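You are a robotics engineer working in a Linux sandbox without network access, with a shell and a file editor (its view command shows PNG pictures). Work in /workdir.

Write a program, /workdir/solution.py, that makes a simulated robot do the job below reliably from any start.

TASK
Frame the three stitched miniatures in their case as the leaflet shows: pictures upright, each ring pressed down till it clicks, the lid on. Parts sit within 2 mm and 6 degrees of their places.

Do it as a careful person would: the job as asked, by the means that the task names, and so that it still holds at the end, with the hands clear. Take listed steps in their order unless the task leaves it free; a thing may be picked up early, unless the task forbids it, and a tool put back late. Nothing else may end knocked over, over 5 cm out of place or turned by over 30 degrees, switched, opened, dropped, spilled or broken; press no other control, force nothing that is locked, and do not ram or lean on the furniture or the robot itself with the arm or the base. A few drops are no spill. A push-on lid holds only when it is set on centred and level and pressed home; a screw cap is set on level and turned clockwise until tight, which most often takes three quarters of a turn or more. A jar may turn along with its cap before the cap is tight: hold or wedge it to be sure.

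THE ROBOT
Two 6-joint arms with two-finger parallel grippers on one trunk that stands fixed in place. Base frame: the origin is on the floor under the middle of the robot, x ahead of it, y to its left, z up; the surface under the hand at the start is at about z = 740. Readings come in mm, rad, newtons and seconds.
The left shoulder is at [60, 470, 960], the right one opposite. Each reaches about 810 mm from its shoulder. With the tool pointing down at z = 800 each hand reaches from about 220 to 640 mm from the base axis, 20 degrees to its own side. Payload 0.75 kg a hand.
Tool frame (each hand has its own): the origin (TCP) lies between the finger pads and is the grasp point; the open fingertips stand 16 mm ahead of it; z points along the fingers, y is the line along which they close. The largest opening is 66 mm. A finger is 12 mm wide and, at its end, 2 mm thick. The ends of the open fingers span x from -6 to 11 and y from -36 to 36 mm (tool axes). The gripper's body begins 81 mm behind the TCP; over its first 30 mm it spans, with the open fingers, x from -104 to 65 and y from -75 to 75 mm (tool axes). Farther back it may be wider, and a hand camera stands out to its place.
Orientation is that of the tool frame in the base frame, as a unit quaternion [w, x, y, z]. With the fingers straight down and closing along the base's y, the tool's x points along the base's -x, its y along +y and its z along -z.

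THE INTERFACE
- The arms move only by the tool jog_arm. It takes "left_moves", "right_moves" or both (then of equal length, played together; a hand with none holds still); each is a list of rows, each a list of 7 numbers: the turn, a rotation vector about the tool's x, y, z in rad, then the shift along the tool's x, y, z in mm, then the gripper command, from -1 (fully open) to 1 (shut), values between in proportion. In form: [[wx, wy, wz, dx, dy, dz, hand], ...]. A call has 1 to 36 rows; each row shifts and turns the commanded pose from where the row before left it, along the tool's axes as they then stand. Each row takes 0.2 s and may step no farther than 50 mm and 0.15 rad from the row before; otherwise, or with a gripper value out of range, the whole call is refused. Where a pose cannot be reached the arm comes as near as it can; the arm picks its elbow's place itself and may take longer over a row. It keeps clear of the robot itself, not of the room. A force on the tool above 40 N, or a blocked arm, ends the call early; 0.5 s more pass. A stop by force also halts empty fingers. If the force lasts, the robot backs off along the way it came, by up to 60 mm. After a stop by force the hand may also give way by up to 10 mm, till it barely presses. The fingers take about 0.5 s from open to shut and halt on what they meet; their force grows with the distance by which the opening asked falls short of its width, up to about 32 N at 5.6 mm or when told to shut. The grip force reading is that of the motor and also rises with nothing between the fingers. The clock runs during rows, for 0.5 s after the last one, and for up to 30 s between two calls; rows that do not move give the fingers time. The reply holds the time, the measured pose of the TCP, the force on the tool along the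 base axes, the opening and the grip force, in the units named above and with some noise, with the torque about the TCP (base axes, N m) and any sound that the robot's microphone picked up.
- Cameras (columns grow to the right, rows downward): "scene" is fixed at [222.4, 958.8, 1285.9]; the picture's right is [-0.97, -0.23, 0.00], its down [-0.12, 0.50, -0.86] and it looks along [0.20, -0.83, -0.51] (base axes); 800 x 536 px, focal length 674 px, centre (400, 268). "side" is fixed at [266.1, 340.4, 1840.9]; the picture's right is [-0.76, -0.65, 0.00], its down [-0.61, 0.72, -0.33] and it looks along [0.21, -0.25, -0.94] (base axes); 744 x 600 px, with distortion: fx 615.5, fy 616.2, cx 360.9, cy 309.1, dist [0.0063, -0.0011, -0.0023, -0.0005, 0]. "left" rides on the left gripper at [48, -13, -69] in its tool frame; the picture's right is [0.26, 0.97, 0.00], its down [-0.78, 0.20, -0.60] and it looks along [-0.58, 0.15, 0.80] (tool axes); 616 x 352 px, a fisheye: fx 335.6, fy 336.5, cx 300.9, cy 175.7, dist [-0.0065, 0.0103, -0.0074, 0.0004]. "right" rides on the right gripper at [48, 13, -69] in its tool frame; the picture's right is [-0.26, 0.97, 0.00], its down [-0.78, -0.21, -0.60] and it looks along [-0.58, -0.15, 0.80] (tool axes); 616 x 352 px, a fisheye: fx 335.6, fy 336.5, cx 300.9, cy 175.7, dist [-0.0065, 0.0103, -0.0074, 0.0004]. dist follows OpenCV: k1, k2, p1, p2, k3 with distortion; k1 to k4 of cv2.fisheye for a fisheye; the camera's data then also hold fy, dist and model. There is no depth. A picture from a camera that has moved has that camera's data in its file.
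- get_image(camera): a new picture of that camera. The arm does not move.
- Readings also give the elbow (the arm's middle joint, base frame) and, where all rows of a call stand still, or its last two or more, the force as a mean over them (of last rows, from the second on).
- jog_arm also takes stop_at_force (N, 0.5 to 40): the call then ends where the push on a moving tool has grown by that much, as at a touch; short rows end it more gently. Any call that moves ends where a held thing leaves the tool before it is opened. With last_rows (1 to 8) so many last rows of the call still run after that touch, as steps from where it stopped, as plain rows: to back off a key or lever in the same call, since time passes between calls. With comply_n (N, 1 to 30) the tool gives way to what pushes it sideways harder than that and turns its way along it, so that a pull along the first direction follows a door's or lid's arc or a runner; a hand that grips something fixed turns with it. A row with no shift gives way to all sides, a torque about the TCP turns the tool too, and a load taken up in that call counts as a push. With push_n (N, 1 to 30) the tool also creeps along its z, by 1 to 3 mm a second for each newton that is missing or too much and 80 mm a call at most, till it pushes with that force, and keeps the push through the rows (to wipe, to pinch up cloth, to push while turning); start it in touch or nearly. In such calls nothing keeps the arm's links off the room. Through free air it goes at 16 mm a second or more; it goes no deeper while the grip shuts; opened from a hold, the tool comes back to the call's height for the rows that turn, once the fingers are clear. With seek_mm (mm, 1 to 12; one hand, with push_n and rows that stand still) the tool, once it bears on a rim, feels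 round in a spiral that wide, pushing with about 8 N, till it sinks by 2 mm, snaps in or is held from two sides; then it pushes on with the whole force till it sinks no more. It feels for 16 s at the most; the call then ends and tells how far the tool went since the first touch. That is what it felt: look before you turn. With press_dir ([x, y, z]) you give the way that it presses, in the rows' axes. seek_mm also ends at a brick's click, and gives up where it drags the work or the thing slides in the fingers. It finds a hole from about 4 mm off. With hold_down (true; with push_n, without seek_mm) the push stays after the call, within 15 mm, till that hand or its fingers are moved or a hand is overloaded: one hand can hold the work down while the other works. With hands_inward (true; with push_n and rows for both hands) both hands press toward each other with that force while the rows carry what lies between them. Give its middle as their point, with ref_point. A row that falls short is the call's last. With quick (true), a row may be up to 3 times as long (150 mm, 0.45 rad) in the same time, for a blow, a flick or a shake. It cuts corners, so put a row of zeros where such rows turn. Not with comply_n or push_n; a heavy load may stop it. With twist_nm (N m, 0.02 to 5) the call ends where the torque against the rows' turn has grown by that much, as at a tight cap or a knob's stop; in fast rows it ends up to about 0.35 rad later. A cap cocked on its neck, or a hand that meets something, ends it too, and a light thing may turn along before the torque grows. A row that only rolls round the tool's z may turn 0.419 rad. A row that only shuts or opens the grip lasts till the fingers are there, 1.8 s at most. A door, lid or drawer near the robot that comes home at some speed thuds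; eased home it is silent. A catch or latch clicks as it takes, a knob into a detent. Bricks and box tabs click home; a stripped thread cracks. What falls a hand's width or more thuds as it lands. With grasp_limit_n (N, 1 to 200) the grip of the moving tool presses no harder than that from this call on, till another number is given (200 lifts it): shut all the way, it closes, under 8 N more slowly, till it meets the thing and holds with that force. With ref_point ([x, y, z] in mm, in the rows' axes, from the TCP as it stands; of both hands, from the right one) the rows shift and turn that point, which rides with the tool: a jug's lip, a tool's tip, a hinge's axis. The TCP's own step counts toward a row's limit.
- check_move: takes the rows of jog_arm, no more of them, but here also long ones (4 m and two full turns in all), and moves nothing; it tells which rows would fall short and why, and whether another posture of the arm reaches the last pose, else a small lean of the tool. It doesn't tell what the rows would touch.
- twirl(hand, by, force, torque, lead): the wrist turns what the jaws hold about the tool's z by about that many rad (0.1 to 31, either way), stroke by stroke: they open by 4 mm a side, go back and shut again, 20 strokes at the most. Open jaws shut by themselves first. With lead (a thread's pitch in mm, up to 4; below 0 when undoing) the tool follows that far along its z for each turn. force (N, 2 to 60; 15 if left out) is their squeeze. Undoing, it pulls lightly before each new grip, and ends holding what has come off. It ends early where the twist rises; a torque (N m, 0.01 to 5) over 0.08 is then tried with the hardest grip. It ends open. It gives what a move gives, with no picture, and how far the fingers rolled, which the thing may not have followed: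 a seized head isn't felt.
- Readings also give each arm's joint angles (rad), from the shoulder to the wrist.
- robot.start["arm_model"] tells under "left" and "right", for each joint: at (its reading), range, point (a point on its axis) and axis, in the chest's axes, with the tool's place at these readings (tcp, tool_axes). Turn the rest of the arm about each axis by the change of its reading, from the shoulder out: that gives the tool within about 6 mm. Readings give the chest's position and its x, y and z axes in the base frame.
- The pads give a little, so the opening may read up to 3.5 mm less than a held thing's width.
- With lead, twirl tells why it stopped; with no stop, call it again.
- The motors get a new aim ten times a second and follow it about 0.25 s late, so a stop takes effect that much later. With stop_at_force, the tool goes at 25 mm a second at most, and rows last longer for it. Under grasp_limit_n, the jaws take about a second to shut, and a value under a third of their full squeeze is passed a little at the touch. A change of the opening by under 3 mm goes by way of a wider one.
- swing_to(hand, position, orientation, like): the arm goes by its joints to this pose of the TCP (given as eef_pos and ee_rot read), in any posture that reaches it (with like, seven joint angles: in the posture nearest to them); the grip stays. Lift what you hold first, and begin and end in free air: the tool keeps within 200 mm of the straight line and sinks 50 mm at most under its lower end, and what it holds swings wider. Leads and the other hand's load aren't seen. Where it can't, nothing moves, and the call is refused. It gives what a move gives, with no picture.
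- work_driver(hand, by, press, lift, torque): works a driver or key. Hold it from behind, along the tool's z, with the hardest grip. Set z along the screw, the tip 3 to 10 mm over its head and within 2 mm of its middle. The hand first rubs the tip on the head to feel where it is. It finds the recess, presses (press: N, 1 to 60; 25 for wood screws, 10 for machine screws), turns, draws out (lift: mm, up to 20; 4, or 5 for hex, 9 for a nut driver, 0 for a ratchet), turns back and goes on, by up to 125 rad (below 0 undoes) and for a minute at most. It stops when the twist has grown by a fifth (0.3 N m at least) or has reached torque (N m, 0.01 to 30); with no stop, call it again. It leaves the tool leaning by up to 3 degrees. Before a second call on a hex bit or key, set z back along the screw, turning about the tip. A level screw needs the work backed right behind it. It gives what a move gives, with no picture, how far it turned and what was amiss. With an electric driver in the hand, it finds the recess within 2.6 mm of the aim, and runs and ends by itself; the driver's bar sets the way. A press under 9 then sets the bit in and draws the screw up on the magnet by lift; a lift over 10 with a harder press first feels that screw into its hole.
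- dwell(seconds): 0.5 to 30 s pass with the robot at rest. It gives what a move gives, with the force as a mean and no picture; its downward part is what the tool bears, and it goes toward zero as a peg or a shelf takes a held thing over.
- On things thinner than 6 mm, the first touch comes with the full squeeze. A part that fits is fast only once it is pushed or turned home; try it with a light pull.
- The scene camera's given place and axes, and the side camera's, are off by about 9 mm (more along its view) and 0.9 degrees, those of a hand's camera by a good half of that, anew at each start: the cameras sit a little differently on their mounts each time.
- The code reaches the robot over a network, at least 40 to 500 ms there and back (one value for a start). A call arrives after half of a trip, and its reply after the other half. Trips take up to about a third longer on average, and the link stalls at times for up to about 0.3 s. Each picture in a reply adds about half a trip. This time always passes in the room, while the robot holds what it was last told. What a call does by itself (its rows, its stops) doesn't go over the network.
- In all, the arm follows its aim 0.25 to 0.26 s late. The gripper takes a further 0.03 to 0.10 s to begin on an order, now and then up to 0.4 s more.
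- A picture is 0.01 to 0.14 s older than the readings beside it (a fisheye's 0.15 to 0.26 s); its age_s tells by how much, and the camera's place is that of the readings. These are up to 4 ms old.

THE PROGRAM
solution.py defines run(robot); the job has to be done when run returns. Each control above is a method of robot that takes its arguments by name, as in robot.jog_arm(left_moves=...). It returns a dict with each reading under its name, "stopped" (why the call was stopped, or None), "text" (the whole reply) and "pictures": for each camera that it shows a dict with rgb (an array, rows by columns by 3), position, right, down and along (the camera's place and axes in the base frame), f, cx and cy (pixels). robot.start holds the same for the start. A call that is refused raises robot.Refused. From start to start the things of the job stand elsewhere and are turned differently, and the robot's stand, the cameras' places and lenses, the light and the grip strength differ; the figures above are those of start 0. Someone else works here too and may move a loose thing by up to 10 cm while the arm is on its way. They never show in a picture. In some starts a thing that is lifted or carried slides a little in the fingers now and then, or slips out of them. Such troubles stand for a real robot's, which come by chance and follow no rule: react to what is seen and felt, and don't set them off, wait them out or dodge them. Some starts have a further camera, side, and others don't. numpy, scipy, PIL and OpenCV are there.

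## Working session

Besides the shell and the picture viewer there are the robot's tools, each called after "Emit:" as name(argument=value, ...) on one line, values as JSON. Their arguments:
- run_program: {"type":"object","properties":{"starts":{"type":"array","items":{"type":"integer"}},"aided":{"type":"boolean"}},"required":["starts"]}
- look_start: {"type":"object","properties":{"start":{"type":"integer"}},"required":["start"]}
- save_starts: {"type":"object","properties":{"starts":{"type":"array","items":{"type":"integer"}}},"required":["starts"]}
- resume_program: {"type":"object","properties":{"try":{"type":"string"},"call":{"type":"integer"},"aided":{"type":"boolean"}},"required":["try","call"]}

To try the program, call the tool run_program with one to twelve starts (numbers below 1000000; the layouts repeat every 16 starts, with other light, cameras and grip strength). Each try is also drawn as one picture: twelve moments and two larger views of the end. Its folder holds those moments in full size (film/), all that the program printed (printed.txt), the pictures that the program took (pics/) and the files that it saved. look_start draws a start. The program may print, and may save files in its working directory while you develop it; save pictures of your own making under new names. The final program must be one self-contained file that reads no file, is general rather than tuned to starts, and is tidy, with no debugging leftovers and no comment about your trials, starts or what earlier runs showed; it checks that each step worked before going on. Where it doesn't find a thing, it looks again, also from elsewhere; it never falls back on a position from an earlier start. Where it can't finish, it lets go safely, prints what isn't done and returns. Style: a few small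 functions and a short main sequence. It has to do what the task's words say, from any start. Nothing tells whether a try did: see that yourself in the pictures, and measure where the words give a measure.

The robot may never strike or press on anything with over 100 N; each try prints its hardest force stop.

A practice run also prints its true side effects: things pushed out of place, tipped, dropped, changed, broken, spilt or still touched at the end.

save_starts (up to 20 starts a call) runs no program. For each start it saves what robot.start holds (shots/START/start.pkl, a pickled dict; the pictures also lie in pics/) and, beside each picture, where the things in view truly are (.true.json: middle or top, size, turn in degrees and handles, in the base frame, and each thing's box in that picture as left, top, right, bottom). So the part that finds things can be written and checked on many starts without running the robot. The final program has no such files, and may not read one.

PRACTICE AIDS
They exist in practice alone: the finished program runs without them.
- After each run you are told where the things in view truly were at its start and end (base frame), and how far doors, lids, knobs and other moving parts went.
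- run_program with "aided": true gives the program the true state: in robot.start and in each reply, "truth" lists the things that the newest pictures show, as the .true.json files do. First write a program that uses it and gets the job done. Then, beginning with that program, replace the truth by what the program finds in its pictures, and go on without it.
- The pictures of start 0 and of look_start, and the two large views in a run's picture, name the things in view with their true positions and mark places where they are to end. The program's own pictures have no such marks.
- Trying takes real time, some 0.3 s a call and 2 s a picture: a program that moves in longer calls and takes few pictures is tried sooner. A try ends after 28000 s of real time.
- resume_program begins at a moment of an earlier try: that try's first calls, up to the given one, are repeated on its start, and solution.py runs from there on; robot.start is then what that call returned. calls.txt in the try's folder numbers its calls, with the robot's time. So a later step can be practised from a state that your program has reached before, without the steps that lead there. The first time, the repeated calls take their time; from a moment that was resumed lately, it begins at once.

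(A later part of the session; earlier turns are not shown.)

```bash
cd /workdir; cat src/a_base.py src/b_things.py
```

```text
"""Frames three stitched miniatures in their case and puts the lid on.

Poses are 4x4 matrices in mm. They are given in the case's frame unless named otherwise: its
origin lies on the mat under the middle of the case, x points away from the robot (the way
that is "up" in the pictures), y to the left and z up. A part's origin is the middle of its
underside. Things are located by fitting their edges in the hand cameras' pictures.
"""
from collections import namedtuple
from contextlib import suppress
from copy import copy
from functools import cache, partial
from itertools import product

import cv2
import numpy as np
from numpy.linalg import inv, norm
from scipy.ndimage import gaussian_filter1d
from scipy.optimize import least_squares, linprog
from scipy.spatial.transform import Rotation

DEG = np.pi / 180


class Setback(Exception):
    """A step did not work out, and has to be looked at afresh."""


# ---------------------------------------------------------------- geometry

def pose(*vector):
    """The pose of a shift (x, y, z) and a rotation vector."""
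    matrix = np.eye(4)
    matrix[:3, 3] = vector[:3]
    if len(vector) > 3:
        matrix[:3, :3] = cv2.Rodrigues(np.array(vector[3:], float))[0]
    return matrix


def shift(x=0, y=0, z=0):
    return pose(x, y, z)


def turn(x=0, y=0, z=0):
    return pose(0, 0, 0, x, y, z)


def vector_of(matrix):
    return np.r_[matrix[:3, 3], Rotation.from_matrix(matrix[:3, :3]).as_rotvec()]


def apply(matrix, points):
    return np.asarray(points) @ matrix[:3, :3].T + matrix[:3, 3]


def unit(v):
    return v / (norm(v, axis=-1, keepdims=True) + 1e-12)


def yaw_of(matrix):
    return np.arctan2(matrix[1, 0] - matrix[0, 1], matrix[0, 0] + matrix[1, 1])


def tilt_of(matrix):
    return np.arccos(np.clip(matrix[2, 2], -1, 1))


def blend(a, b, share):
    return a @ pose(*share * vector_of(inv(a) @ b))


def line(a, b, gap=2.4):
    """Points along a straight edge; like all edges, rows of a place and a direction."""
    a, b = np.array(a, float), np.array(b, float)
    count = max(2, round(norm(b - a) / gap))
    points = a + np.outer((np.arange(count) + 0.5) / count, b - a)
    return np.c_[points, np.tile(unit(b - a), (count, 1))]


def facing(edges, eye):
    """Those edges of an outline whose outer wall is turned toward the eye."""
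    return edges[(np.cross(edges[:, 3:], [0, 0, 1]) * unit(eye - edges[:, :3])).sum(1) > 0.12]


def seen_at(edges, eye, z):
    """Where the lines of sight to the edges pass the height z."""
    points = edges[:, :3]
    return points + (eye - points) * (z - points[:, 2:]) / (eye[2] - points[:, 2:])


class Outline:
    """A superellipse with half sizes a and b; without a power, a rectangle."""

    def __init__(self, a, b, power=None, x=0, y=0):
        self.half, self.power, self.middle = np.array([a, b], float), power, np.array([x, y])

    def grown(self, by):
        return Outline(*(self.half + by), self.power, *self.middle)

    def holds(self, points):
        return norm((points[..., :2] - self.middle) / self.half, self.power or np.inf, -1) < 1

    def edges(self, z=0, count=72):
        if not self.power:
            ends = [[*self.middle + self.half * s, z] for s in ((1, 1), (-1, 1), (-1, -1), (1, -1))]
            return np.vstack([line(ends[i - 1], ends[i]) for i in range(4)])
        angles = np.arange(count) * 2 * np.pi / count
        ways = np.c_[np.cos(angles), np.sin(angles)]
        points = self.middle + self.half * ways / norm(ways, self.power, 1)[:, None]
        out = unit(np.sign(ways) * abs(ways) ** (self.power - 1) / self.half)
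        return np.c_[points, 0 * angles + z, -out[:, 1], out[:, 0], 0 * angles]

    def hollow(self, top, floor, eye):
        """The edges that show of a hollow with this outline."""
        low = self.edges(floor)
        return np.vstack([self.edges(top), low[self.grown(-1.2).holds(seen_at(low, eye, top))]])


# ---------------------------------------------------------------- pictures

def sample(image, pixels):
    flat = pixels.reshape(-1, 2).astype(np.float32)
    table = np.pad(flat, ((0, 1024 - len(flat) % 1024), (0, 0))).reshape(-1, 1024, 2)
    values = cv2.remap(image, table, None, cv2.INTER_LINEAR, borderMode=cv2.BORDER_REPLICATE)
    channels = image.shape[2:]
    return values.reshape(-1, *channels)[:len(flat)].reshape(*pixels.shape[:-1], *channels)


def opponent(rgb):
    """Brightness and two colour differences."""
    return rgb @ np.array([[1 / 3, 1 / 3, 1 / 3], [1, -1, 0], [0, 0.8, -0.8]], np.float32).T


def edge_maps(image, blur=1.3):
    """How clearly an edge passes each pixel, for 12 directions across the edge."""
    smooth = cv2.GaussianBlur(image, (0, 0), blur)
    light = cv2.GaussianBlur(image[..., 0], (0, 0), 4) + 25
    gx, gy = cv2.Sobel(smooth, -1, 1, 0) / 8, cv2.Sobel(smooth, -1, 0, 1) / 8
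    xx, xy, yy = [(a * b).sum(2) / light ** 2 for a, b in ((gx, gx), (gx, gy), (gy, gy))]
    energy, maps = xx + yy + 1e-9, []
    for angle in np.arange(12) * np.pi / 12:
        c, s = float(np.cos(angle)), float(np.sin(angle))
        share = np.square((xx * c * c + 2 * xy * c * s + yy * s * s) / energy)
        maps.append(cv2.GaussianBlur(share * share * energy / (energy + 0.02 ** 2), (0, 0), 1))
    return np.array(maps)


class View:
    """A fisheye picture, the camera's pose and the pixels that nothing hides."""

    def __init__(self, picture, camera):
        self.camera, self.dist = camera, [*picture["dist"][::-1], 1]
        self.focal = np.array([picture["f"], picture["fy"]])
        self.centre = np.array([picture["cx"], picture["cy"]])
        self.rgb = picture["rgb"].astype(np.float32)
        self.image, self.maps, self.faint, self.white = opponent(self.rgb), None, 0.03, 0
        self.clear = np.pad(np.ones(np.array(self.rgb.shape[:2]) - 6, np.float32), 3)

    @property
    def eye(self):
        return self.camera[:3, 3]

    def pixels(self, points):
        local = apply(inv(self.camera), points)
        angle = np.arctan2(norm(local[..., :2], axis=-1), local[..., 2])
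        bent = angle * np.polyval(self.dist, np.minimum(angle ** 2, 1.6))
        return self.centre + self.focal * unit(local[..., :2]) * bent[..., None]

    def rays(self, pixels):
        flat = (np.asarray(pixels) - self.centre) / self.focal
        bent = norm(flat, axis=-1, keepdims=True)
        angle = bent / np.polyval(self.dist, bent ** 2)
        local = np.concatenate([unit(flat) * np.sin(angle), np.cos(angle)], -1)
        return local @ self.camera[:3, :3].T

    def shows(self, pixels):
        return sample(self.clear, pixels) > 0.99

    def without(self, bodies):
        """This view less what the convex bodies, each given by its corners, cover."""
        rest = copy(self)
        rest.clear = self.clear.copy()
        for corners in bodies:
            hull = cv2.convexHull(np.round(self.pixels(corners)).astype(np.int32))
            cv2.fillConvexPoly(rest.clear, hull, 0)
            cv2.polylines(rest.clear, [hull], True, 0, 6)
        return rest

    def colours(self, points):
        """The logarithms of green, of red over green and of green over blue."""
        r, g, b = np.moveaxis(np.log(sample(self.rgb, self.pixels(points)) + 4), -1, 0)
        return np.stack([g, r - g, g - b], -1) - self.white

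    def trace(self, model, at):
        """The model's edges in sight: points, pixels, normals and the length each stands for."""
        edges = model(apply(inv(at), self.eye))
        points = apply(at, edges[:, :3])
        pixels = self.pixels(points)
        along = unit(self.pixels(apply(at, edges[:, :3] + 0.2 * edges[:, 3:])) - pixels)
        length = np.minimum(norm(pixels - np.roll(pixels, 1, 0), axis=1), 4) / 4
        keep = self.shows(pixels)
        return points[keep], pixels[keep], (along[:, ::-1] * [-1, 1])[keep], length[keep]

    def match(self, pixels, normals, doubt):
        """How far along each normal the likeliest edge lies, and how sure that is."""
        steps = np.arange(-np.ceil(2.5 * doubt) - 2, np.ceil(2.5 * doubt) + 2.1, 0.5)
        across = pixels[:, None] + steps[:, None] * normals[:, None]
        side = (normals[:, ::-1] * [1, -1])[:, None]
        profile = sum(sample(self.image, across + k * side) for k in (-1.5, 0, 1.5)) / 3
        slope = norm(gaussian_filter1d(profile, 1.4, axis=1, order=1), axis=2)
        slope = 2 * slope / (profile[..., 0].mean(1, keepdims=True) + 25)
        a, b, c = slope[:, :-2], slope[:, 1:-1], slope[:, 2:]
        peak = (b > a) & (b >= c) & self.shows(across[:, 1:-1])
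        offset = steps[1:-1] + peak * 0.25 * (a - c) / np.minimum(a - 2 * b + c, -1e-9)
        weight = (peak * b ** 2 / (b ** 2 + self.faint ** 2)) ** 2
        weight = weight * np.exp(-0.5 * (offset / doubt) ** 2)
        best = np.arange(len(pixels)), weight.argmax(1)
        return offset[best], weight[best] ** 2 / (weight.sum(1) + 1e-6)

    def slide(self, model, at, reach):
        """The best match, and its pose, up to reach pixels across the line of sight."""
        points, pixels, normals, length = self.trace(model, at)
        if length.sum() < 10:
            return 0, at
        if self.maps is None:
            self.maps = edge_maps(self.image)
        some = np.diff(np.floor(np.cumsum(length) * min(1, 250 / length.sum())), prepend=0) > 0
        way = np.round(np.arctan2(*normals[some].T[::-1]) / np.pi * 12).astype(int) % 12
        moves = np.mgrid[-reach:reach + 1:2, -reach:reach + 1:2].reshape(2, -1).T
        spots = np.round(pixels[some]).astype(int) + moves[:, None]
        x, y = np.moveaxis(np.clip(spots, 0, np.array(self.clear.shape[::-1]) - 1), -1, 0)
        scores = np.where(self.clear[y, x] > 0, self.maps[way, y, x], 0.2).mean(1)
        before, after = self.rays([pixels.mean(0), pixels.mean(0) + moves[scores.argmax()]])
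        return scores.max(), pose(*(after - before) * norm(points.mean(0) - self.eye)) @ at

    def find(self, model, guesses, leeway, reach, tries=3):
        """The best fit that starts from one of the most promising guesses."""
        starts = sorted(((*self.slide(model, at, reach), at) for at in guesses), key=lambda s: -s[0])
        fits = [Fit(self, model, at, leeway, start) for _, start, at in starts[:tries]]
        return max(fits, key=lambda fit: fit.score)


class Fit:
    """The pose, near a guess, at which a model's edges lie on those in a view.

    leeway is the guess's likely error, in its own axes: shifts in mm, then turns in degrees.
    score is the share of the edges in sight that was found, less a little for straying.
    """

    def __init__(self, view, model, guess, leeway, start):
        self.pose = start
        prior = np.diag(1 / (np.array(leeway) * [1, 1, 1, DEG, DEG, DEG]) ** 2)
        for doubt in (4, 3, 2.5, 2, 1.5, 1, 1, 1):
            points, pixels, normals, length = view.trace(model, self.pose)
            offset, sure = view.match(pixels, normals, doubt)
            moved = view.pixels(points + 0.1 * self.pose[:3, :3].T[:, None])
            slopes = 10 * ((moved - pixels) * normals).sum(2).T
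            slopes = np.c_[slopes, np.cross(apply(inv(self.pose), points), slopes)]
            weighted = slopes.T * sure * length * 2 / doubt ** 2
            self.firmness = weighted @ slopes + prior
            pull = weighted @ offset - prior @ vector_of(inv(guess) @ self.pose)
            self.pose = self.pose @ pose(*np.linalg.solve(self.firmness, pull))
        self.length = length.sum()
        stray = vector_of(inv(guess) @ self.pose)
        self.score = sure @ length / (self.length + 3) - 0.004 * stray @ prior @ stray


# ---------------------------------------------------------------- the things

TABLE, BASE_TOP, POCKET_FLOOR, VELVET_TOP = -8.6, 10.5, 14.3, 18.4
FRAME_HEIGHT, FRAME_WALL, BACK_FLOOR = 7.5, 4.65, 4.6
BOARD, MAT = Outline(165, 390, x=40), Outline(160.7, 384.6, x=40)
BASE, VELVET = Outline(44.6, 110.5), Outline(38.1, 104)
TABS = [Outline(54, 10, y=77.5), Outline(54, 10, y=-77.5), Outline(10, 120)]
LEAFLET = Outline(100, 225, x=325)
SHAPES = {"oval": (28.5, 23.5, 2), "round": (26.5, 26.5, 2), "square": (24.75, 24.75, 4.35)}
POCKETS = {shape: Outline(*SHAPES[shape], y=y).grown(1.05) for shape, y in zip(SHAPES, (68, 0, -68))}

FLOWERS = [(6.9, 12.4), (8.5, 8.5), (9.6, 4.2), (9.9, -0.3), (4.1, -3.6), (6.2, -8.1), (4.8, -11.7)]
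STARS = [(13.4, -2.2), (8.6, -10.9), (2.2, -4.4), (-3.3, -13), (-10.9, -6.5), (-15.1, 2.2),
         (7.7, 14), (-5.3, 15.1)]
MOTIFS = {
    "posy": [Outline(1.85, 1.85, 2, *at).edges(0, 8) for at in FLOWERS],
    "moon": [Outline(1.15, 1.15, 2, *at).edges(0, 6) for at in STARS]
    + [Outline(10.4, bulge, 2, y=0.35).edges(0, 40)[3:18] for bulge in (11.3, 4.5)],
    "sampler": [line([size * a, 0, 0], [0, size * b, 0], size / 4)
                for size, a, b in product((6.05, 9.1, 16.15), (-1, 1), (-1, 1))],
}


def case_edges(eye):
    foot, step = facing(BASE.edges(0), eye), BASE.edges(BASE_TOP)
    return np.vstack([
        foot[~np.any([tab.grown(4).holds(foot) for tab in TABS], 0)],
        step[~VELVET.grown(1).holds(seen_at(step, eye, VELVET_TOP))],
        facing(VELVET.edges(BASE_TOP), eye), VELVET.edges(VELVET_TOP),
        *[pocket.hollow(VELVET_TOP, POCKET_FLOOR, eye) for pocket in POCKETS.values()]])


def board_edges(eye):
    return np.vstack([case_edges(eye), MAT.edges(0)[::2]])


class Part:
    """A thing to put in. It sinks by depth into its home and fits there in so many ways.

    pinch is the height at which the fingertips take it, and pose is where it was seen last.
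    """

    def __init__(self, name, outline, height, home, depth, ways, pinch):
        self.name, self.outline, self.handle, self.height = name, outline, outline, height
        self.home, self.depth, self.ways, self.pinch = home, depth, ways, pinch
        self.pose, self.done = None, False

    def corners(self):
        return apply(self.pose, np.vstack([self.outline.edges(z, 24)[:, :3] for z in (0, self.height)]))

    def surface(self, points):
        """The height of its top over points in its own frame."""
        return np.where(self.outline.holds(points), self.height, -np.inf)

    def colour_fits(self, view, at):
        return np.median(view.colours(apply(at, self.outline.grown(-3).edges(self.height)[:, :3])) @ [0, 1, -1]) < 0.45

    def underside(self):
        return np.vstack([self.outline.edges(0, 36)[:, :3] * size for size in (1, 0.7, 0.4, 0.1)])

    def upper_edges(self, eye):
        """The edges that still show when it has sunk into its home."""
        edges = self.edges(eye)
        return edges[edges[:, 2] > 0]

    def yaws(self):
        """Turns about the vertical that cover all the ways in which it can look."""
        return np.arange(0, 2 * np.pi / self.ways, 4 / self.outline.half.max())

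    def nearest_home(self):
        step = 2 * np.pi / self.ways
        return self.home @ turn(z=round(yaw_of(self.pose) / step) * step)


class Frame(Part):
    """A frame's wooden back, or its brass ring, which has no floor."""

    def __init__(self, shape, kind, level, depth, floor):
        home = shift(*POCKETS[shape].middle, level)
        ways = {"oval": 2, "round": 720, "square": 4}[shape]
        super().__init__(f"{shape} {kind}", Outline(*SHAPES[shape]), FRAME_HEIGHT, home, depth, ways, 2.6)
        self.kind, self.floor, self.inner = kind, floor, self.outline.grown(-FRAME_WALL)

    def edges(self, eye):
        return np.vstack([self.outline.edges(self.height), facing(self.outline.edges(0), eye),
                          self.inner.hollow(self.height, self.floor, eye)])

    def colour_fits(self, view, at):
        rim = np.median(view.colours(apply(at, self.inner.grown(2.3).edges(self.height)[:, :3])), 0)
        walls = np.vstack([facing(self.outline.edges(4), apply(inv(at), view.eye)),
                           facing(self.inner.edges(6) * [1, 1, 1, -1, -1, -1], apply(inv(at), view.eye))])
        wall = np.median(view.colours(apply(at, walls[:, :3])), 0) if len(walls) else rim
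        self.col = np.r_[rim, wall] * 10  #DBG
        return rim[1] - rim[2] < 0.45 and (max(rim[2], wall[2] - 0.1) > 0.45) == (self.kind == "ring")

    def surface(self, points):
        return np.where(self.inner.holds(points), self.floor or -np.inf, super().surface(points))


class Miniature(Part):
    kind = "miniature"

    def __init__(self, shape, name, ways):
        home = shift(*POCKETS[shape].middle, POCKET_FLOOR + BACK_FLOOR)
        super().__init__(name, Outline(*SHAPES[shape]).grown(-5), 12, home, 2.9, ways, 4.5)
        self.motif = np.vstack(MOTIFS[name]) + [0, 0, 12.15, 0, 0, 0]

    def edges(self, eye):
        """The stitching and the silhouette, which runs over the rounded shoulder or the foot."""
        foot, wide, high = self.outline.edges(0), 3.5, 2.3
        out, up = np.cross(foot[:, 3:], [0, 0, 1]), np.array([0, 0, 1])
        core = foot[:, :3] - wide * out + (self.height - high) * up
        u, v = ((eye - core) * out).sum(1, keepdims=True) / wide, (eye - core)[:, 2:] / high
        angle = np.arctan2(-u, v) - 1 / np.hypot(u, v)
        shoulder = core + wide * np.cos(angle) * out + high * np.sin(angle) * up
        return np.vstack([np.c_[np.where(angle > 0, shoulder, foot[:, :3]), foot[:, 3:]], self.motif])


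class Lid(Part):
    kind = "lid"

    def __init__(self):
        super().__init__("lid", BASE, 27.5, shift(z=BASE_TOP), VELVET_TOP - BASE_TOP, 2, 35)
        self.handle, self.inner = Outline(7.7, 7.7, 2), BASE.grown(-6)

    def edges(self, eye):
        return np.vstack([BASE.edges(self.height), facing(BASE.edges(0), eye),
                          self.inner.hollow(self.height, 0, eye), self.handle.edges(47.8, 24)])

    def surface(self, points):
        return np.where(self.handle.grown(20).holds(points), 49, super().surface(points) + 3)


def kit():
    """The parts, in the order of the leaflet."""
    return [*[Frame(shape, "back", POCKET_FLOOR, VELVET_TOP - POCKET_FLOOR, BACK_FLOOR) for shape in SHAPES],
            Miniature("oval", "posy", 1), Miniature("round", "moon", 1), Miniature("square", "sampler", 4),
            *[Frame(shape, "ring", POCKET_FLOOR + FRAME_HEIGHT, 9, 0) for shape in SHAPES], Lid()]


def ground(points, parts=()):
    """The height of whatever lies highest at each point."""
    z = np.full(points.shape[:-1], TABLE)
    for outlines, top in (([BOARD], 0), (TABS, 5), ([BASE], BASE_TOP), ([VELVET], VELVET_TOP),
                          (POCKETS.values(), POCKET_FLOOR)):
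        z[np.any([outline.holds(points) for outline in outlines], 0)] = top
    z = np.where(LEAFLET.holds(points), TABLE + 1.75 * (points[..., 0] - 225), z)
    for part in parts:
        local = (points[..., :2] - part.pose[:2, 3]) @ turn(z=yaw_of(part.pose))[:2, :2]
        z = np.maximum(z, part.surface(local) + local @ part.pose[2, :2] + part.pose[2, 3])
    return z


def resting_poses(part, spot, others):
    """The ways in which a part can lie near a spot: flat, or tipped over an edge."""
    poses = []
    for nudge in ((0, 0), (7, 0), (-7, 0), (0, 7), (0, -7)):
        points = part.underside()
        heights = ground(points + [*np.add(spot[:2], nudge), 0], others)
        a, b, z = linprog([0, 0, 1], -points - [0, 0, 1], -heights, bounds=(None, None)).x
        at = pose(*spot[:2], z, np.arctan(b), -np.arctan(a), 0)
        if all(norm((at[2] - other[2]) * [25, 25, 0, 1]) > 2 for other in poses):
            poses.append(at)
    return poses
```

```bash
cd /workdir; cat src/c_arm.py src/d_find.py
```

```text
# ---------------------------------------------------------------- the arms

UPPER_ARM, FOREARM, HAND = (59.6, 0, 300), 300, 199.7
TIP = shift(3.9, 0, 16.35)                  # between the fingertips, in the tool's frame
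JOINT_LOW = np.array([-1.6, -1.0, 0.45, -1.6, 0.2, -3.0])
JOINT_HIGH = np.array([1.6, 1.215, 2.75, 1.6, 2.05, 3.0])
SAG = np.array([0, -8, 1.5, 0, -4, 0]) / 1000       # what an aim has to lead a joint by,
FRICTION = np.array([2, 11, 8, 4, 2.5, 2]) / 1000   # and further by this along its motion
RUN_UP = np.array([5, -12, -15, -14, 15, 10]) / 1000
TRAVEL_HEIGHT = 85


def forward(q):
    """The tool's pose in the shoulder's frame."""
    return (turn(z=q[0]) @ turn(y=q[1]) @ pose(*UPPER_ARM, 0, q[2], 0) @ pose(0, 0, FOREARM, 0, 0, q[3])
            @ turn(y=q[4]) @ pose(0, 0, HAND, 0, 0, q[5]))


def inverse(tool):
    """The joint angles for one or many poses of the tool in the shoulder's frame."""
    x, y, z = (tool[..., :3, 3] - HAND * tool[..., :3, 2]).T
    upper, crook = norm(UPPER_ARM), np.arctan2(UPPER_ARM[0], UPPER_ARM[2])
    bend = np.arccos(np.clip((x * x + y * y + z * z - upper ** 2 - FOREARM ** 2) / (2 * upper * FOREARM), -1, 1))
    waist = np.arctan2(y, x)
    pitch = np.arctan2(np.hypot(x, y), z) - np.arctan2(np.sin(bend), upper / FOREARM + np.cos(bend))
    m = Rotation.from_euler("ZY", np.stack([waist, pitch + bend], -1)).inv().as_matrix() @ tool[..., :3, :3]
    return np.stack([waist, pitch - crook, bend + crook, np.arctan2(m[..., 1, 2], m[..., 0, 2]),
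                     np.arccos(np.clip(m[..., 2, 2], -1, 1)), np.arctan2(m[..., 2, 1], -m[..., 2, 0])], -1)


def pointing(heading, lean):
    """The tool's turn with the fingers down, leaning toward a heading."""
    return turn(z=heading) @ turn(y=np.pi - lean)


def finger_bodies(width):
    """Convex bodies that cover the fingers, in the tool's frame."""
    blade = [[8.8, 0, 16.4], [-1, 0, 16.4], [8.8, 2.2, 16.4], [20.4, 5.1, -41.5], [20.4, 27.4, -41.5],
             [-29, 7.8, -61], [1, 34, -61]]
    root = [[x, y, z] for y in (5.5, 31) for x, z in ((19, -37), (28, -46), (32, -53), (32, -63), (-29, -63))]
    shares = np.linspace(0, 1, 5)[:, None, None, None]
    for body, side in product((blade, root), (-1, 1)):
        corners = (np.array(body) + [0, width / 2, 0]) * [1, side, 1]
        yield (corners[:, None] * shares + corners * (1 - shares)).reshape(-1, 3)


def finger_edges(width, eye):
    """The fingers' silhouette, in the tool's frame."""
    edges = []
    for side in (-1, 1):
        near, far, back, near_root, back_root, far_root = (np.array([
            [8.8, 0, 16.35], [-1, 0, 16.35], [8.8, 2.2, 16.35],
            [20.4, 5.1, -41.5], [20.4, 27.4, -41.5], [-22, 5.8, -41.5]]) + [0, width / 2, 0]) * [1, side, 1]
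        edges.append(line(back, 0.3 * back + 0.7 * back_root, 1.7))
        if width / 2 - side * eye[1] > 10:
            edges += [line(near, far, 1)[1:-1], line(far, far_root, 1.5)]
        elif width / 2 - side * eye[1] < -3:
            edges.append(line(near, near_root))
    return np.vstack(edges)


class Arm:
    """One arm and its camera. It learns from the case where its joints truly stand."""

    def __init__(self, robot, side):
        self.robot, self.side, self.sign = robot, side, 1 if side == "left" else -1
        self.shoulder = shift(60, 470 * self.sign, 960)
        self.stated_mount = (shift(48.1, -12.6 * self.sign, -69.1)
                             @ turn(z=np.pi / 2 - 0.2595 * self.sign) @ turn(x=-0.6387))
        self.mount = self.stated_mount
        self.errors, self.sightings = np.zeros(15), []
        self.errors[:3] = self.shoulder[:3, 3] - [500, 0, 740 - TABLE]
        self.take_readings(robot.start)
        self.aim, self.opening, self.lead = self.read, 66, np.zeros(6)
        self.trim, self.mat_colour = np.zeros(6), 0

    def take_readings(self, reply):
        w, x, y, z = reply[self.side + "_ee_rot"]
        tool = pose(*reply[self.side + "_eef_pos"], *Rotation.from_quat([x, y, z, w]).as_rotvec())
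        self.read, self.width = inv(self.shoulder) @ tool, reply[self.side + "_width"]

    @staticmethod
    def true_pose(q, errors):
        """errors: the shoulder's place, the joints' offsets and the hand's skew."""
        return pose(*errors[:3]) @ forward(q + errors[3:9]) @ pose(*errors[9:])

    @property
    def tool(self):
        return self.true_pose(inverse(self.read), self.errors)

    def joints_for(self, tool):
        return inverse(pose(*-self.errors[:3]) @ tool @ inv(pose(*self.errors[9:]))) - self.errors[3:9]

    def strain(self, tool):
        """Zero for an easy pose, rising toward the joints' limits; infinite beyond them."""
        q = self.joints_for(tool)
        room = (np.minimum(q - JOINT_LOW, JOINT_HIGH - q) / [1, 0.14, 0.14, 0.5, 0.3, 0.4]).min(-1)
        return np.where(room > 0.35, np.maximum(1 - room, 0) ** 2, np.inf)

    def bearing(self, spot):
        """The heading and the distance from the shoulder to a spot."""
        x, y = np.asarray(spot)[:2] - self.errors[:2]
        return np.arctan2(y, x), np.hypot(x, y)

    def send(self, aims, **options):
        """Aims the joints at each of these angles in turn; returns what the robot reported."""
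        rows, text = [], ""
        for q in aims:
            aim = forward(np.clip(q, JOINT_LOW, JOINT_HIGH))
            step = vector_of(inv(self.aim) @ aim)
            for left in range(int(max(norm(step[:3]) / 49, norm(step[3:]) / 0.148)) + 1, 0, -1):
                step = vector_of(inv(self.aim) @ aim) / left
                rows.append([*step[3:].tolist(), *step[:3].tolist(), float(1 - self.opening / 33)])
                self.aim = self.aim @ pose(*step)
        for first in range(0, len(rows), 36):
            reply = self.robot.jog_arm(**{self.side + "_moves": rows[first:first + 36]}, **options)
            self.take_readings(reply)
            text += reply["text"]
            dbg.reply(self, reply)  #DBG
            if reply["stopped"] or "out of reach" in reply["text"]:
                self.aim = self.read
                raise Setback(reply["stopped"] or "a pose was out of reach")
        return text

    def follow(self, path):
        """Goes through these joint angles, leading each joint by its sag and friction."""
        aims, last = [], inverse(self.read)
        for q in path:
            self.lead = np.clip(self.lead + (q - last) / 0.003, -1, 1)
            aims.append(q + SAG + FRICTION * self.lead)
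            last = q
        return self.send(aims + aims[-1:])

    def move(self, *targets, pace=30):
        """Goes along straight lines, by pace mm a row, with the wrist rolling evenly."""
        path, start = [], self.tool
        for target in targets:
            first, last = self.joints_for(start), self.joints_for(target)
            swing = Rotation.align_vectors([target[:3, 2]], [start[:3, 2]])[0].as_rotvec()
            way = target[:3, 3] - start[:3, 3]
            count = int(max(norm(way) / pace, abs(last - first).max() / 0.13)) + 1
            for share in np.arange(1, count + 1) / count:
                q = self.joints_for(pose(*share * way) @ start @ turn(*share * swing @ start[:3, :3]))
                path.append(np.r_[q[:5], first[5] + share * (last[5] - first[5])])
            start = target
        return self.follow(path)

    def travel(self, target, height=TRAVEL_HEIGHT):
        """Goes up, across and down, with the fingertips at least at this height in between."""
        ends = [shift(z=max(0, height - (at @ TIP)[2, 3])) @ at for at in (self.tool, target)]
        self.move(*ends, target)

    def settle(self, target, close_enough):
        """Comes to the target from the same side again and again, till it stops close enough."""
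        goal = self.joints_for(target)
        for _ in range(8):
            self.follow([goal + self.trim + share * RUN_UP for share in (0.5, 1, 1, 0.5, 0)])
            self.trim = np.clip(self.trim + 0.6 * (goal - inverse(self.read)), -0.02, 0.02)
            if close_enough(self.tool):
                break
        dbg.log("  settle", _ + 1, (self.tool - target)[:3, 3], self.trim * 1000)  #DBG

    def park(self):
        home = shift(*self.errors[:2] + [250, 0], 200) @ pointing(0, 0)
        if norm(self.tool[:3, 3] - home[:3, 3]) > 40:
            self.travel(home)

    def grip(self, opening):
        self.opening = min(opening, 66)
        return self.send([inverse(self.aim)] * 3)

    def picture(self):
        picture = self.robot.get_image(camera=self.side)["pictures"][self.side]
        axes = Rotation.from_matrix(np.c_[picture["right"], picture["down"], picture["along"]])
        self.read = inv(self.shoulder) @ pose(*picture["position"], *axes.as_rotvec()) @ inv(self.stated_mount)
        return picture

    def look(self):
        view = View(self.picture(), self.tool @ self.mount)
        view.white = self.mat_colour
        view = view.without(apply(self.tool, body) for body in finger_bodies(self.width))
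        dbg.view(self, view)  #DBG
        return view

    def learn_mount(self):
        """Finds how the camera sits on the hand, from the fingers at several openings."""
        fits = []
        for opening in (38, 47, 56, 66):
            self.grip(opening)
            view = View(self.picture(), self.stated_mount)
            view.faint = 0.12
            guesses = [shift(*by) for by in product(range(-12, 13, 3), repeat=3)] + [fit.pose for fit in fits]
            fits.append(view.find(partial(finger_edges, self.width), guesses, (6, 6, 6, 0.4, 0.4, 0.4), 4, 8))
            dbg.log("fingers", self.side, fits[-1].score, fits[-1].pose)  #DBG
        self.mount = inv(pose(*np.median([vector_of(fit.pose) for fit in fits], 0))) @ self.stated_mount

    def learn_joints(self, view, fit):
        """Adds a sighting of the case, and fits the arm's errors to all of them."""
        seen = inv(fit.pose) @ view.camera @ inv(self.mount)
        doubt = inv(fit.firmness) + np.diag([0.3] * 3 + [0.1 * DEG] * 3) ** 2
        self.sightings.append((inverse(self.read), inv(seen), np.linalg.cholesky(inv(doubt)).T))
        spread = [300, 300, 5, 0.3, 0.03, 0.03, 0.04, 0.04, 0.06, 1, 1, 1, 0.007, 0.007, 0.007]

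        def misses(errors):
            return np.concatenate([errors * (np.arange(15) > 2) / spread] + [
                weight @ vector_of(self.true_pose(q, errors) @ back) for q, back, weight in self.sightings])
        self.errors = least_squares(misses, self.errors, x_scale=spread,
                                    loss="soft_l1" if len(self.sightings) > 3 else "linear").x
        dbg.log("learn", self.side, fit.score, fit.pose, self.errors * np.r_[1, 1, 1, [1000] * 6, 1, 1, 1, [1000] * 3])  #DBG


# ---------------------------------------------------------------- looking

BODY = np.array([[x, y, -66] for x in (-104, -60, -20, 25, 70) for y in (-75, -38, 0, 38, 75)]
                + [[x, y, -30] for x in (-25, 25) for y in (-60, 60)] + [[55, 0, -50]])


def plane(xs, ys, z, gap=2):
    x, y = np.mgrid[xs[0]:xs[1]:gap, ys[0]:ys[1]:gap]
    return np.stack([x, y, 0.0 * x + z], -1)


def clearance(tools, points, parts=()):
    """How high the lowest of these points of the tool stands over what lies below it."""
    places = points @ np.swapaxes(tools[..., :3, :3], -1, -2) + tools[..., None, :3, 3]
    return (places[..., 2] - ground(places, parts)).min(-1)


def look_at(arm, spot, distance, swing=0, lean=0, roll=0):
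    """Takes a picture with the spot above the fingers, from as near to that stance as may be."""
    tools = []
    for further, more in sorted(product(range(0, 300, 30), range(0, 45, 6)), key=lambda o: o[0] + 4 * o[1]):
        tool = pointing(arm.bearing(spot)[0] + swing * DEG, min(lean + more, 45) * DEG) @ turn(z=roll * DEG)
        sight = apply(tool @ arm.mount, unit(np.array([0, -0.22, 1])) * (distance + further))
        tools.append(shift(*spot - sight) @ tool)
    tools = np.array(tools)
    fine = (arm.strain(tools) < 0.3) & (clearance(tools, BODY) > 65) & ((tools @ TIP)[:, 2, 3] > 68)
    if not fine.any():
        raise Setback("there is no way to look there")
    arm.travel(tools[fine.argmax()])
    return arm.look()


def spot_case(view):
    """Fits the case where the view shows the most of its red velvet."""
    grid = plane((-170, 190), (-350, 350), VELVET_TOP)
    red = view.colours(grid) @ [0, 1, -1]
    red = cv2.blur(np.where(view.shows(view.pixels(grid)), red, np.median(red)), (104, 38))
    x, y, _ = grid.reshape(-1, 3)[red.argmax()]
    guesses = [pose(x, y, z, 0, 0, yaw * DEG) for yaw in range(-30, 31, 3) for z in (-15, 0, 15)]
    fit = view.find(case_edges, guesses, (30, 30, 20, 4, 4, 4), 24, 6)
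    return view.find(board_edges, [fit.pose], (30, 30, 20, 4, 4, 4), 0)


def calibrate(arm):
    """Finds the case, then learns the arm's errors by looking at it in many postures."""
    arm.learn_mount()
    for y, distance in product((0, 150, -150), (340, 280)):
        view = look_at(arm, np.array([0, y, 0]), distance, lean=5)
        fit = spot_case(view)
        dbg.draw(view, board_edges, fit, "spot")  #DBG
        if fit.score > 0.4:
            arm.learn_joints(view, fit)
            mat = apply(fit.pose, plane((-110, 190), (-300, 300), 0, 10))
            arm.mat_colour = np.median(view.colours(mat[view.shows(view.pixels(mat))]), 0)
            break
    else:
        raise Setback("the case is not to be seen")
    for distance, swing, lean, roll in ((250, 0, 0, 0), (220, 50, 20, 45), (220, -50, 20, -45), (190, 0, 30, 0),
                                        (200, 0, 10, 80), (170, 0, 5, 35), (170, 0, 5, -35), (200, 0, 10, -80)):
        with suppress(Setback):
            view = look_at(arm, np.array([0, 30 * arm.sign, VELVET_TOP]), distance, swing, lean, roll)
            fit = view.find(board_edges, [turn(z=yaw * DEG) for yaw in (-2, 0, 2)], (15, 15, 15, 3, 3, 3), 24)
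            dbg.draw(view, board_edges, fit, "cal")  #DBG
            if fit.score > 0.35:
                arm.learn_joints(view, fit)
    if len(arm.sightings) < 4:
        raise Setback(f"the {arm.side} hand sees the case too badly")
    arm.park()


def round_spots(view, z, radii, least):
    """Places at height z that have edges on all sides, at a distance between the radii."""
    grid = plane((-290, 250), (-620, 620), z, 1.5)
    pixels = view.pixels(grid)
    near = view.shows(pixels) & (unit(view.eye - grid)[..., 2] > 0.55)
    maps, reach = np.minimum(edge_maps(sample(view.image, pixels), 0.9), 0.5) * near, round(radii[1] / 1.5)
    sides = []
    for k in range(24):
        kernel = np.zeros((2 * reach + 1,) * 2, np.uint8)
        way = np.array([np.cos(k * np.pi / 12), np.sin(k * np.pi / 12)]) / 1.5
        cv2.line(kernel, *[np.round(reach + r * way).astype(int) for r in radii], 1)
        sides.append(cv2.dilate(maps[k % 12], kernel, borderValue=0))
    closed = cv2.GaussianBlur(2 * np.mean(sides, 0), (0, 0), reach / 10)
    peaks = (closed == cv2.dilate(closed, np.ones((21, 21)))) & (closed > least) & (ground(grid) < 20)
    return grid[peaks][np.argsort(-closed[peaks])]


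def fit_lying(view, part, spot, others, reach=14):
    """Fits a part that lies, turned any way, up to reach mm from a spot."""
    guesses = [rest @ turn(z=yaw) for rest in resting_poses(part, spot, others) for yaw in part.yaws()]
    pixels = 2 * round(reach * view.focal[0] / norm(view.eye - spot) / 2)
    return view.find(part.edges, guesses, (15, 15, 1.5, 3, 3, 20), pixels)


class Bench:
    """The arms, and what is known of the parts."""

    def __init__(self, robot):
        self.arms, self.parts = [Arm(robot, "left"), Arm(robot, "right")], kit()

    def others(self, part=None):
        return [other for other in self.parts if other is not part and other.pose is not None]

    def use(self, arm):
        for other in self.arms:
            if other is not arm:
                other.park()
        return arm

    def nearest_arm(self, spot):
        return min(self.arms, key=lambda arm: arm.bearing(spot)[1])

    def look_at(self, spot, distance, **stance):
        return look_at(self.use(self.nearest_arm(spot)), np.asarray(spot), distance, **stance)

    def identify(self, view, spot, parts):
        """The parts that may lie at a spot, with their fits; the likeliest comes first."""
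        below = [other for other in self.others() if other.done or other not in parts]
        fits = [(fit_lying(view, part, spot, below), part) for part in parts]
        fits = [(fit, part) for fit, part in fits if fit.score > 0.42 and part.colour_fits(view, fit.pose)]
        fits.sort(key=lambda pair: -pair[0].score)
        dbg.log("identify", spot, *[f"{p.name} {f.score:.2f}" for f, p in fits[:3]], *[x for f, p in fits[:1] for x in (f.pose, dbg.true(p.name), getattr(p, "col", ""))])  #DBG
        [dbg.draw(view, p.edges, f, p.name) for f, p in fits[:1]]  #DBG
        return fits

    def examine(self, spot, parts):
        """Looks at a spot from close by, and notes which part lies there."""
        view = self.look_at(spot, 230 if parts[0].kind == "lid" else 175, lean=4)
        for fit, part in self.identify(view, spot, parts)[:1]:
            if fit.score > 0.52:
                part.pose = fit.pose

    def loose(self, lid):
        return [part for part in self.parts if not part.done and (part.kind == "lid") == lid]

    def take_stock(self, view):
        """Notes the parts that a view shows, looking closer where it leaves a doubt."""
        for z, radii, parts in ((44, (6, 12), self.loose(True)), (6, (17, 31), self.loose(False))):
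            for spot in round_spots(view, z, radii, 0.88):
                known = [other.pose[:3, 3] + [0, 0, 6] for other in self.others()]
                sight = unit(spot - view.eye)
                if all(part.pose is not None for part in parts) or any(
                        norm(np.cross(place - view.eye, sight)) < 27 for place in known):
                    continue
                fits = self.identify(view, spot, parts)
                if fits and fits[0][0].score > max([0.5] + [fit.score for fit, _ in fits[1:]]) + 0.1:
                    fits[0][1].pose = fits[0][0].pose
                elif fits and fits[0][0].score > 0.48:
                    self.examine(spot, parts)

    def search(self, wanted, near):
        """Looks over the board and the table, outward from a spot, till the parts are found."""
        spots = sorted(product((-150, 0, 140), range(-440, 441, 176), [0]), key=lambda s: norm(np.subtract(s, near)))
        for (distance, swing), spot in product(((270, 0), (210, 30)), spots):
            if all(part.pose is not None for part in wanted):
                return
            with suppress(Setback):
                view = self.look_at(spot, distance, swing=swing, lean=-6)
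                dbg.tag("survey")  #DBG
                self.take_stock(view)

    def find(self, part):
        """Makes sure where a part lies now."""
        last, part.pose = part.pose, None
        spot = np.zeros(3) if last is None else apply(last, [0, 0, 6])
        if last is not None:
            self.examine(spot, self.loose(part.kind == "lid"))
        if part.pose is None:
            self.search([part], spot)
        if part.pose is None:
            raise Setback("it is not to be seen")
```

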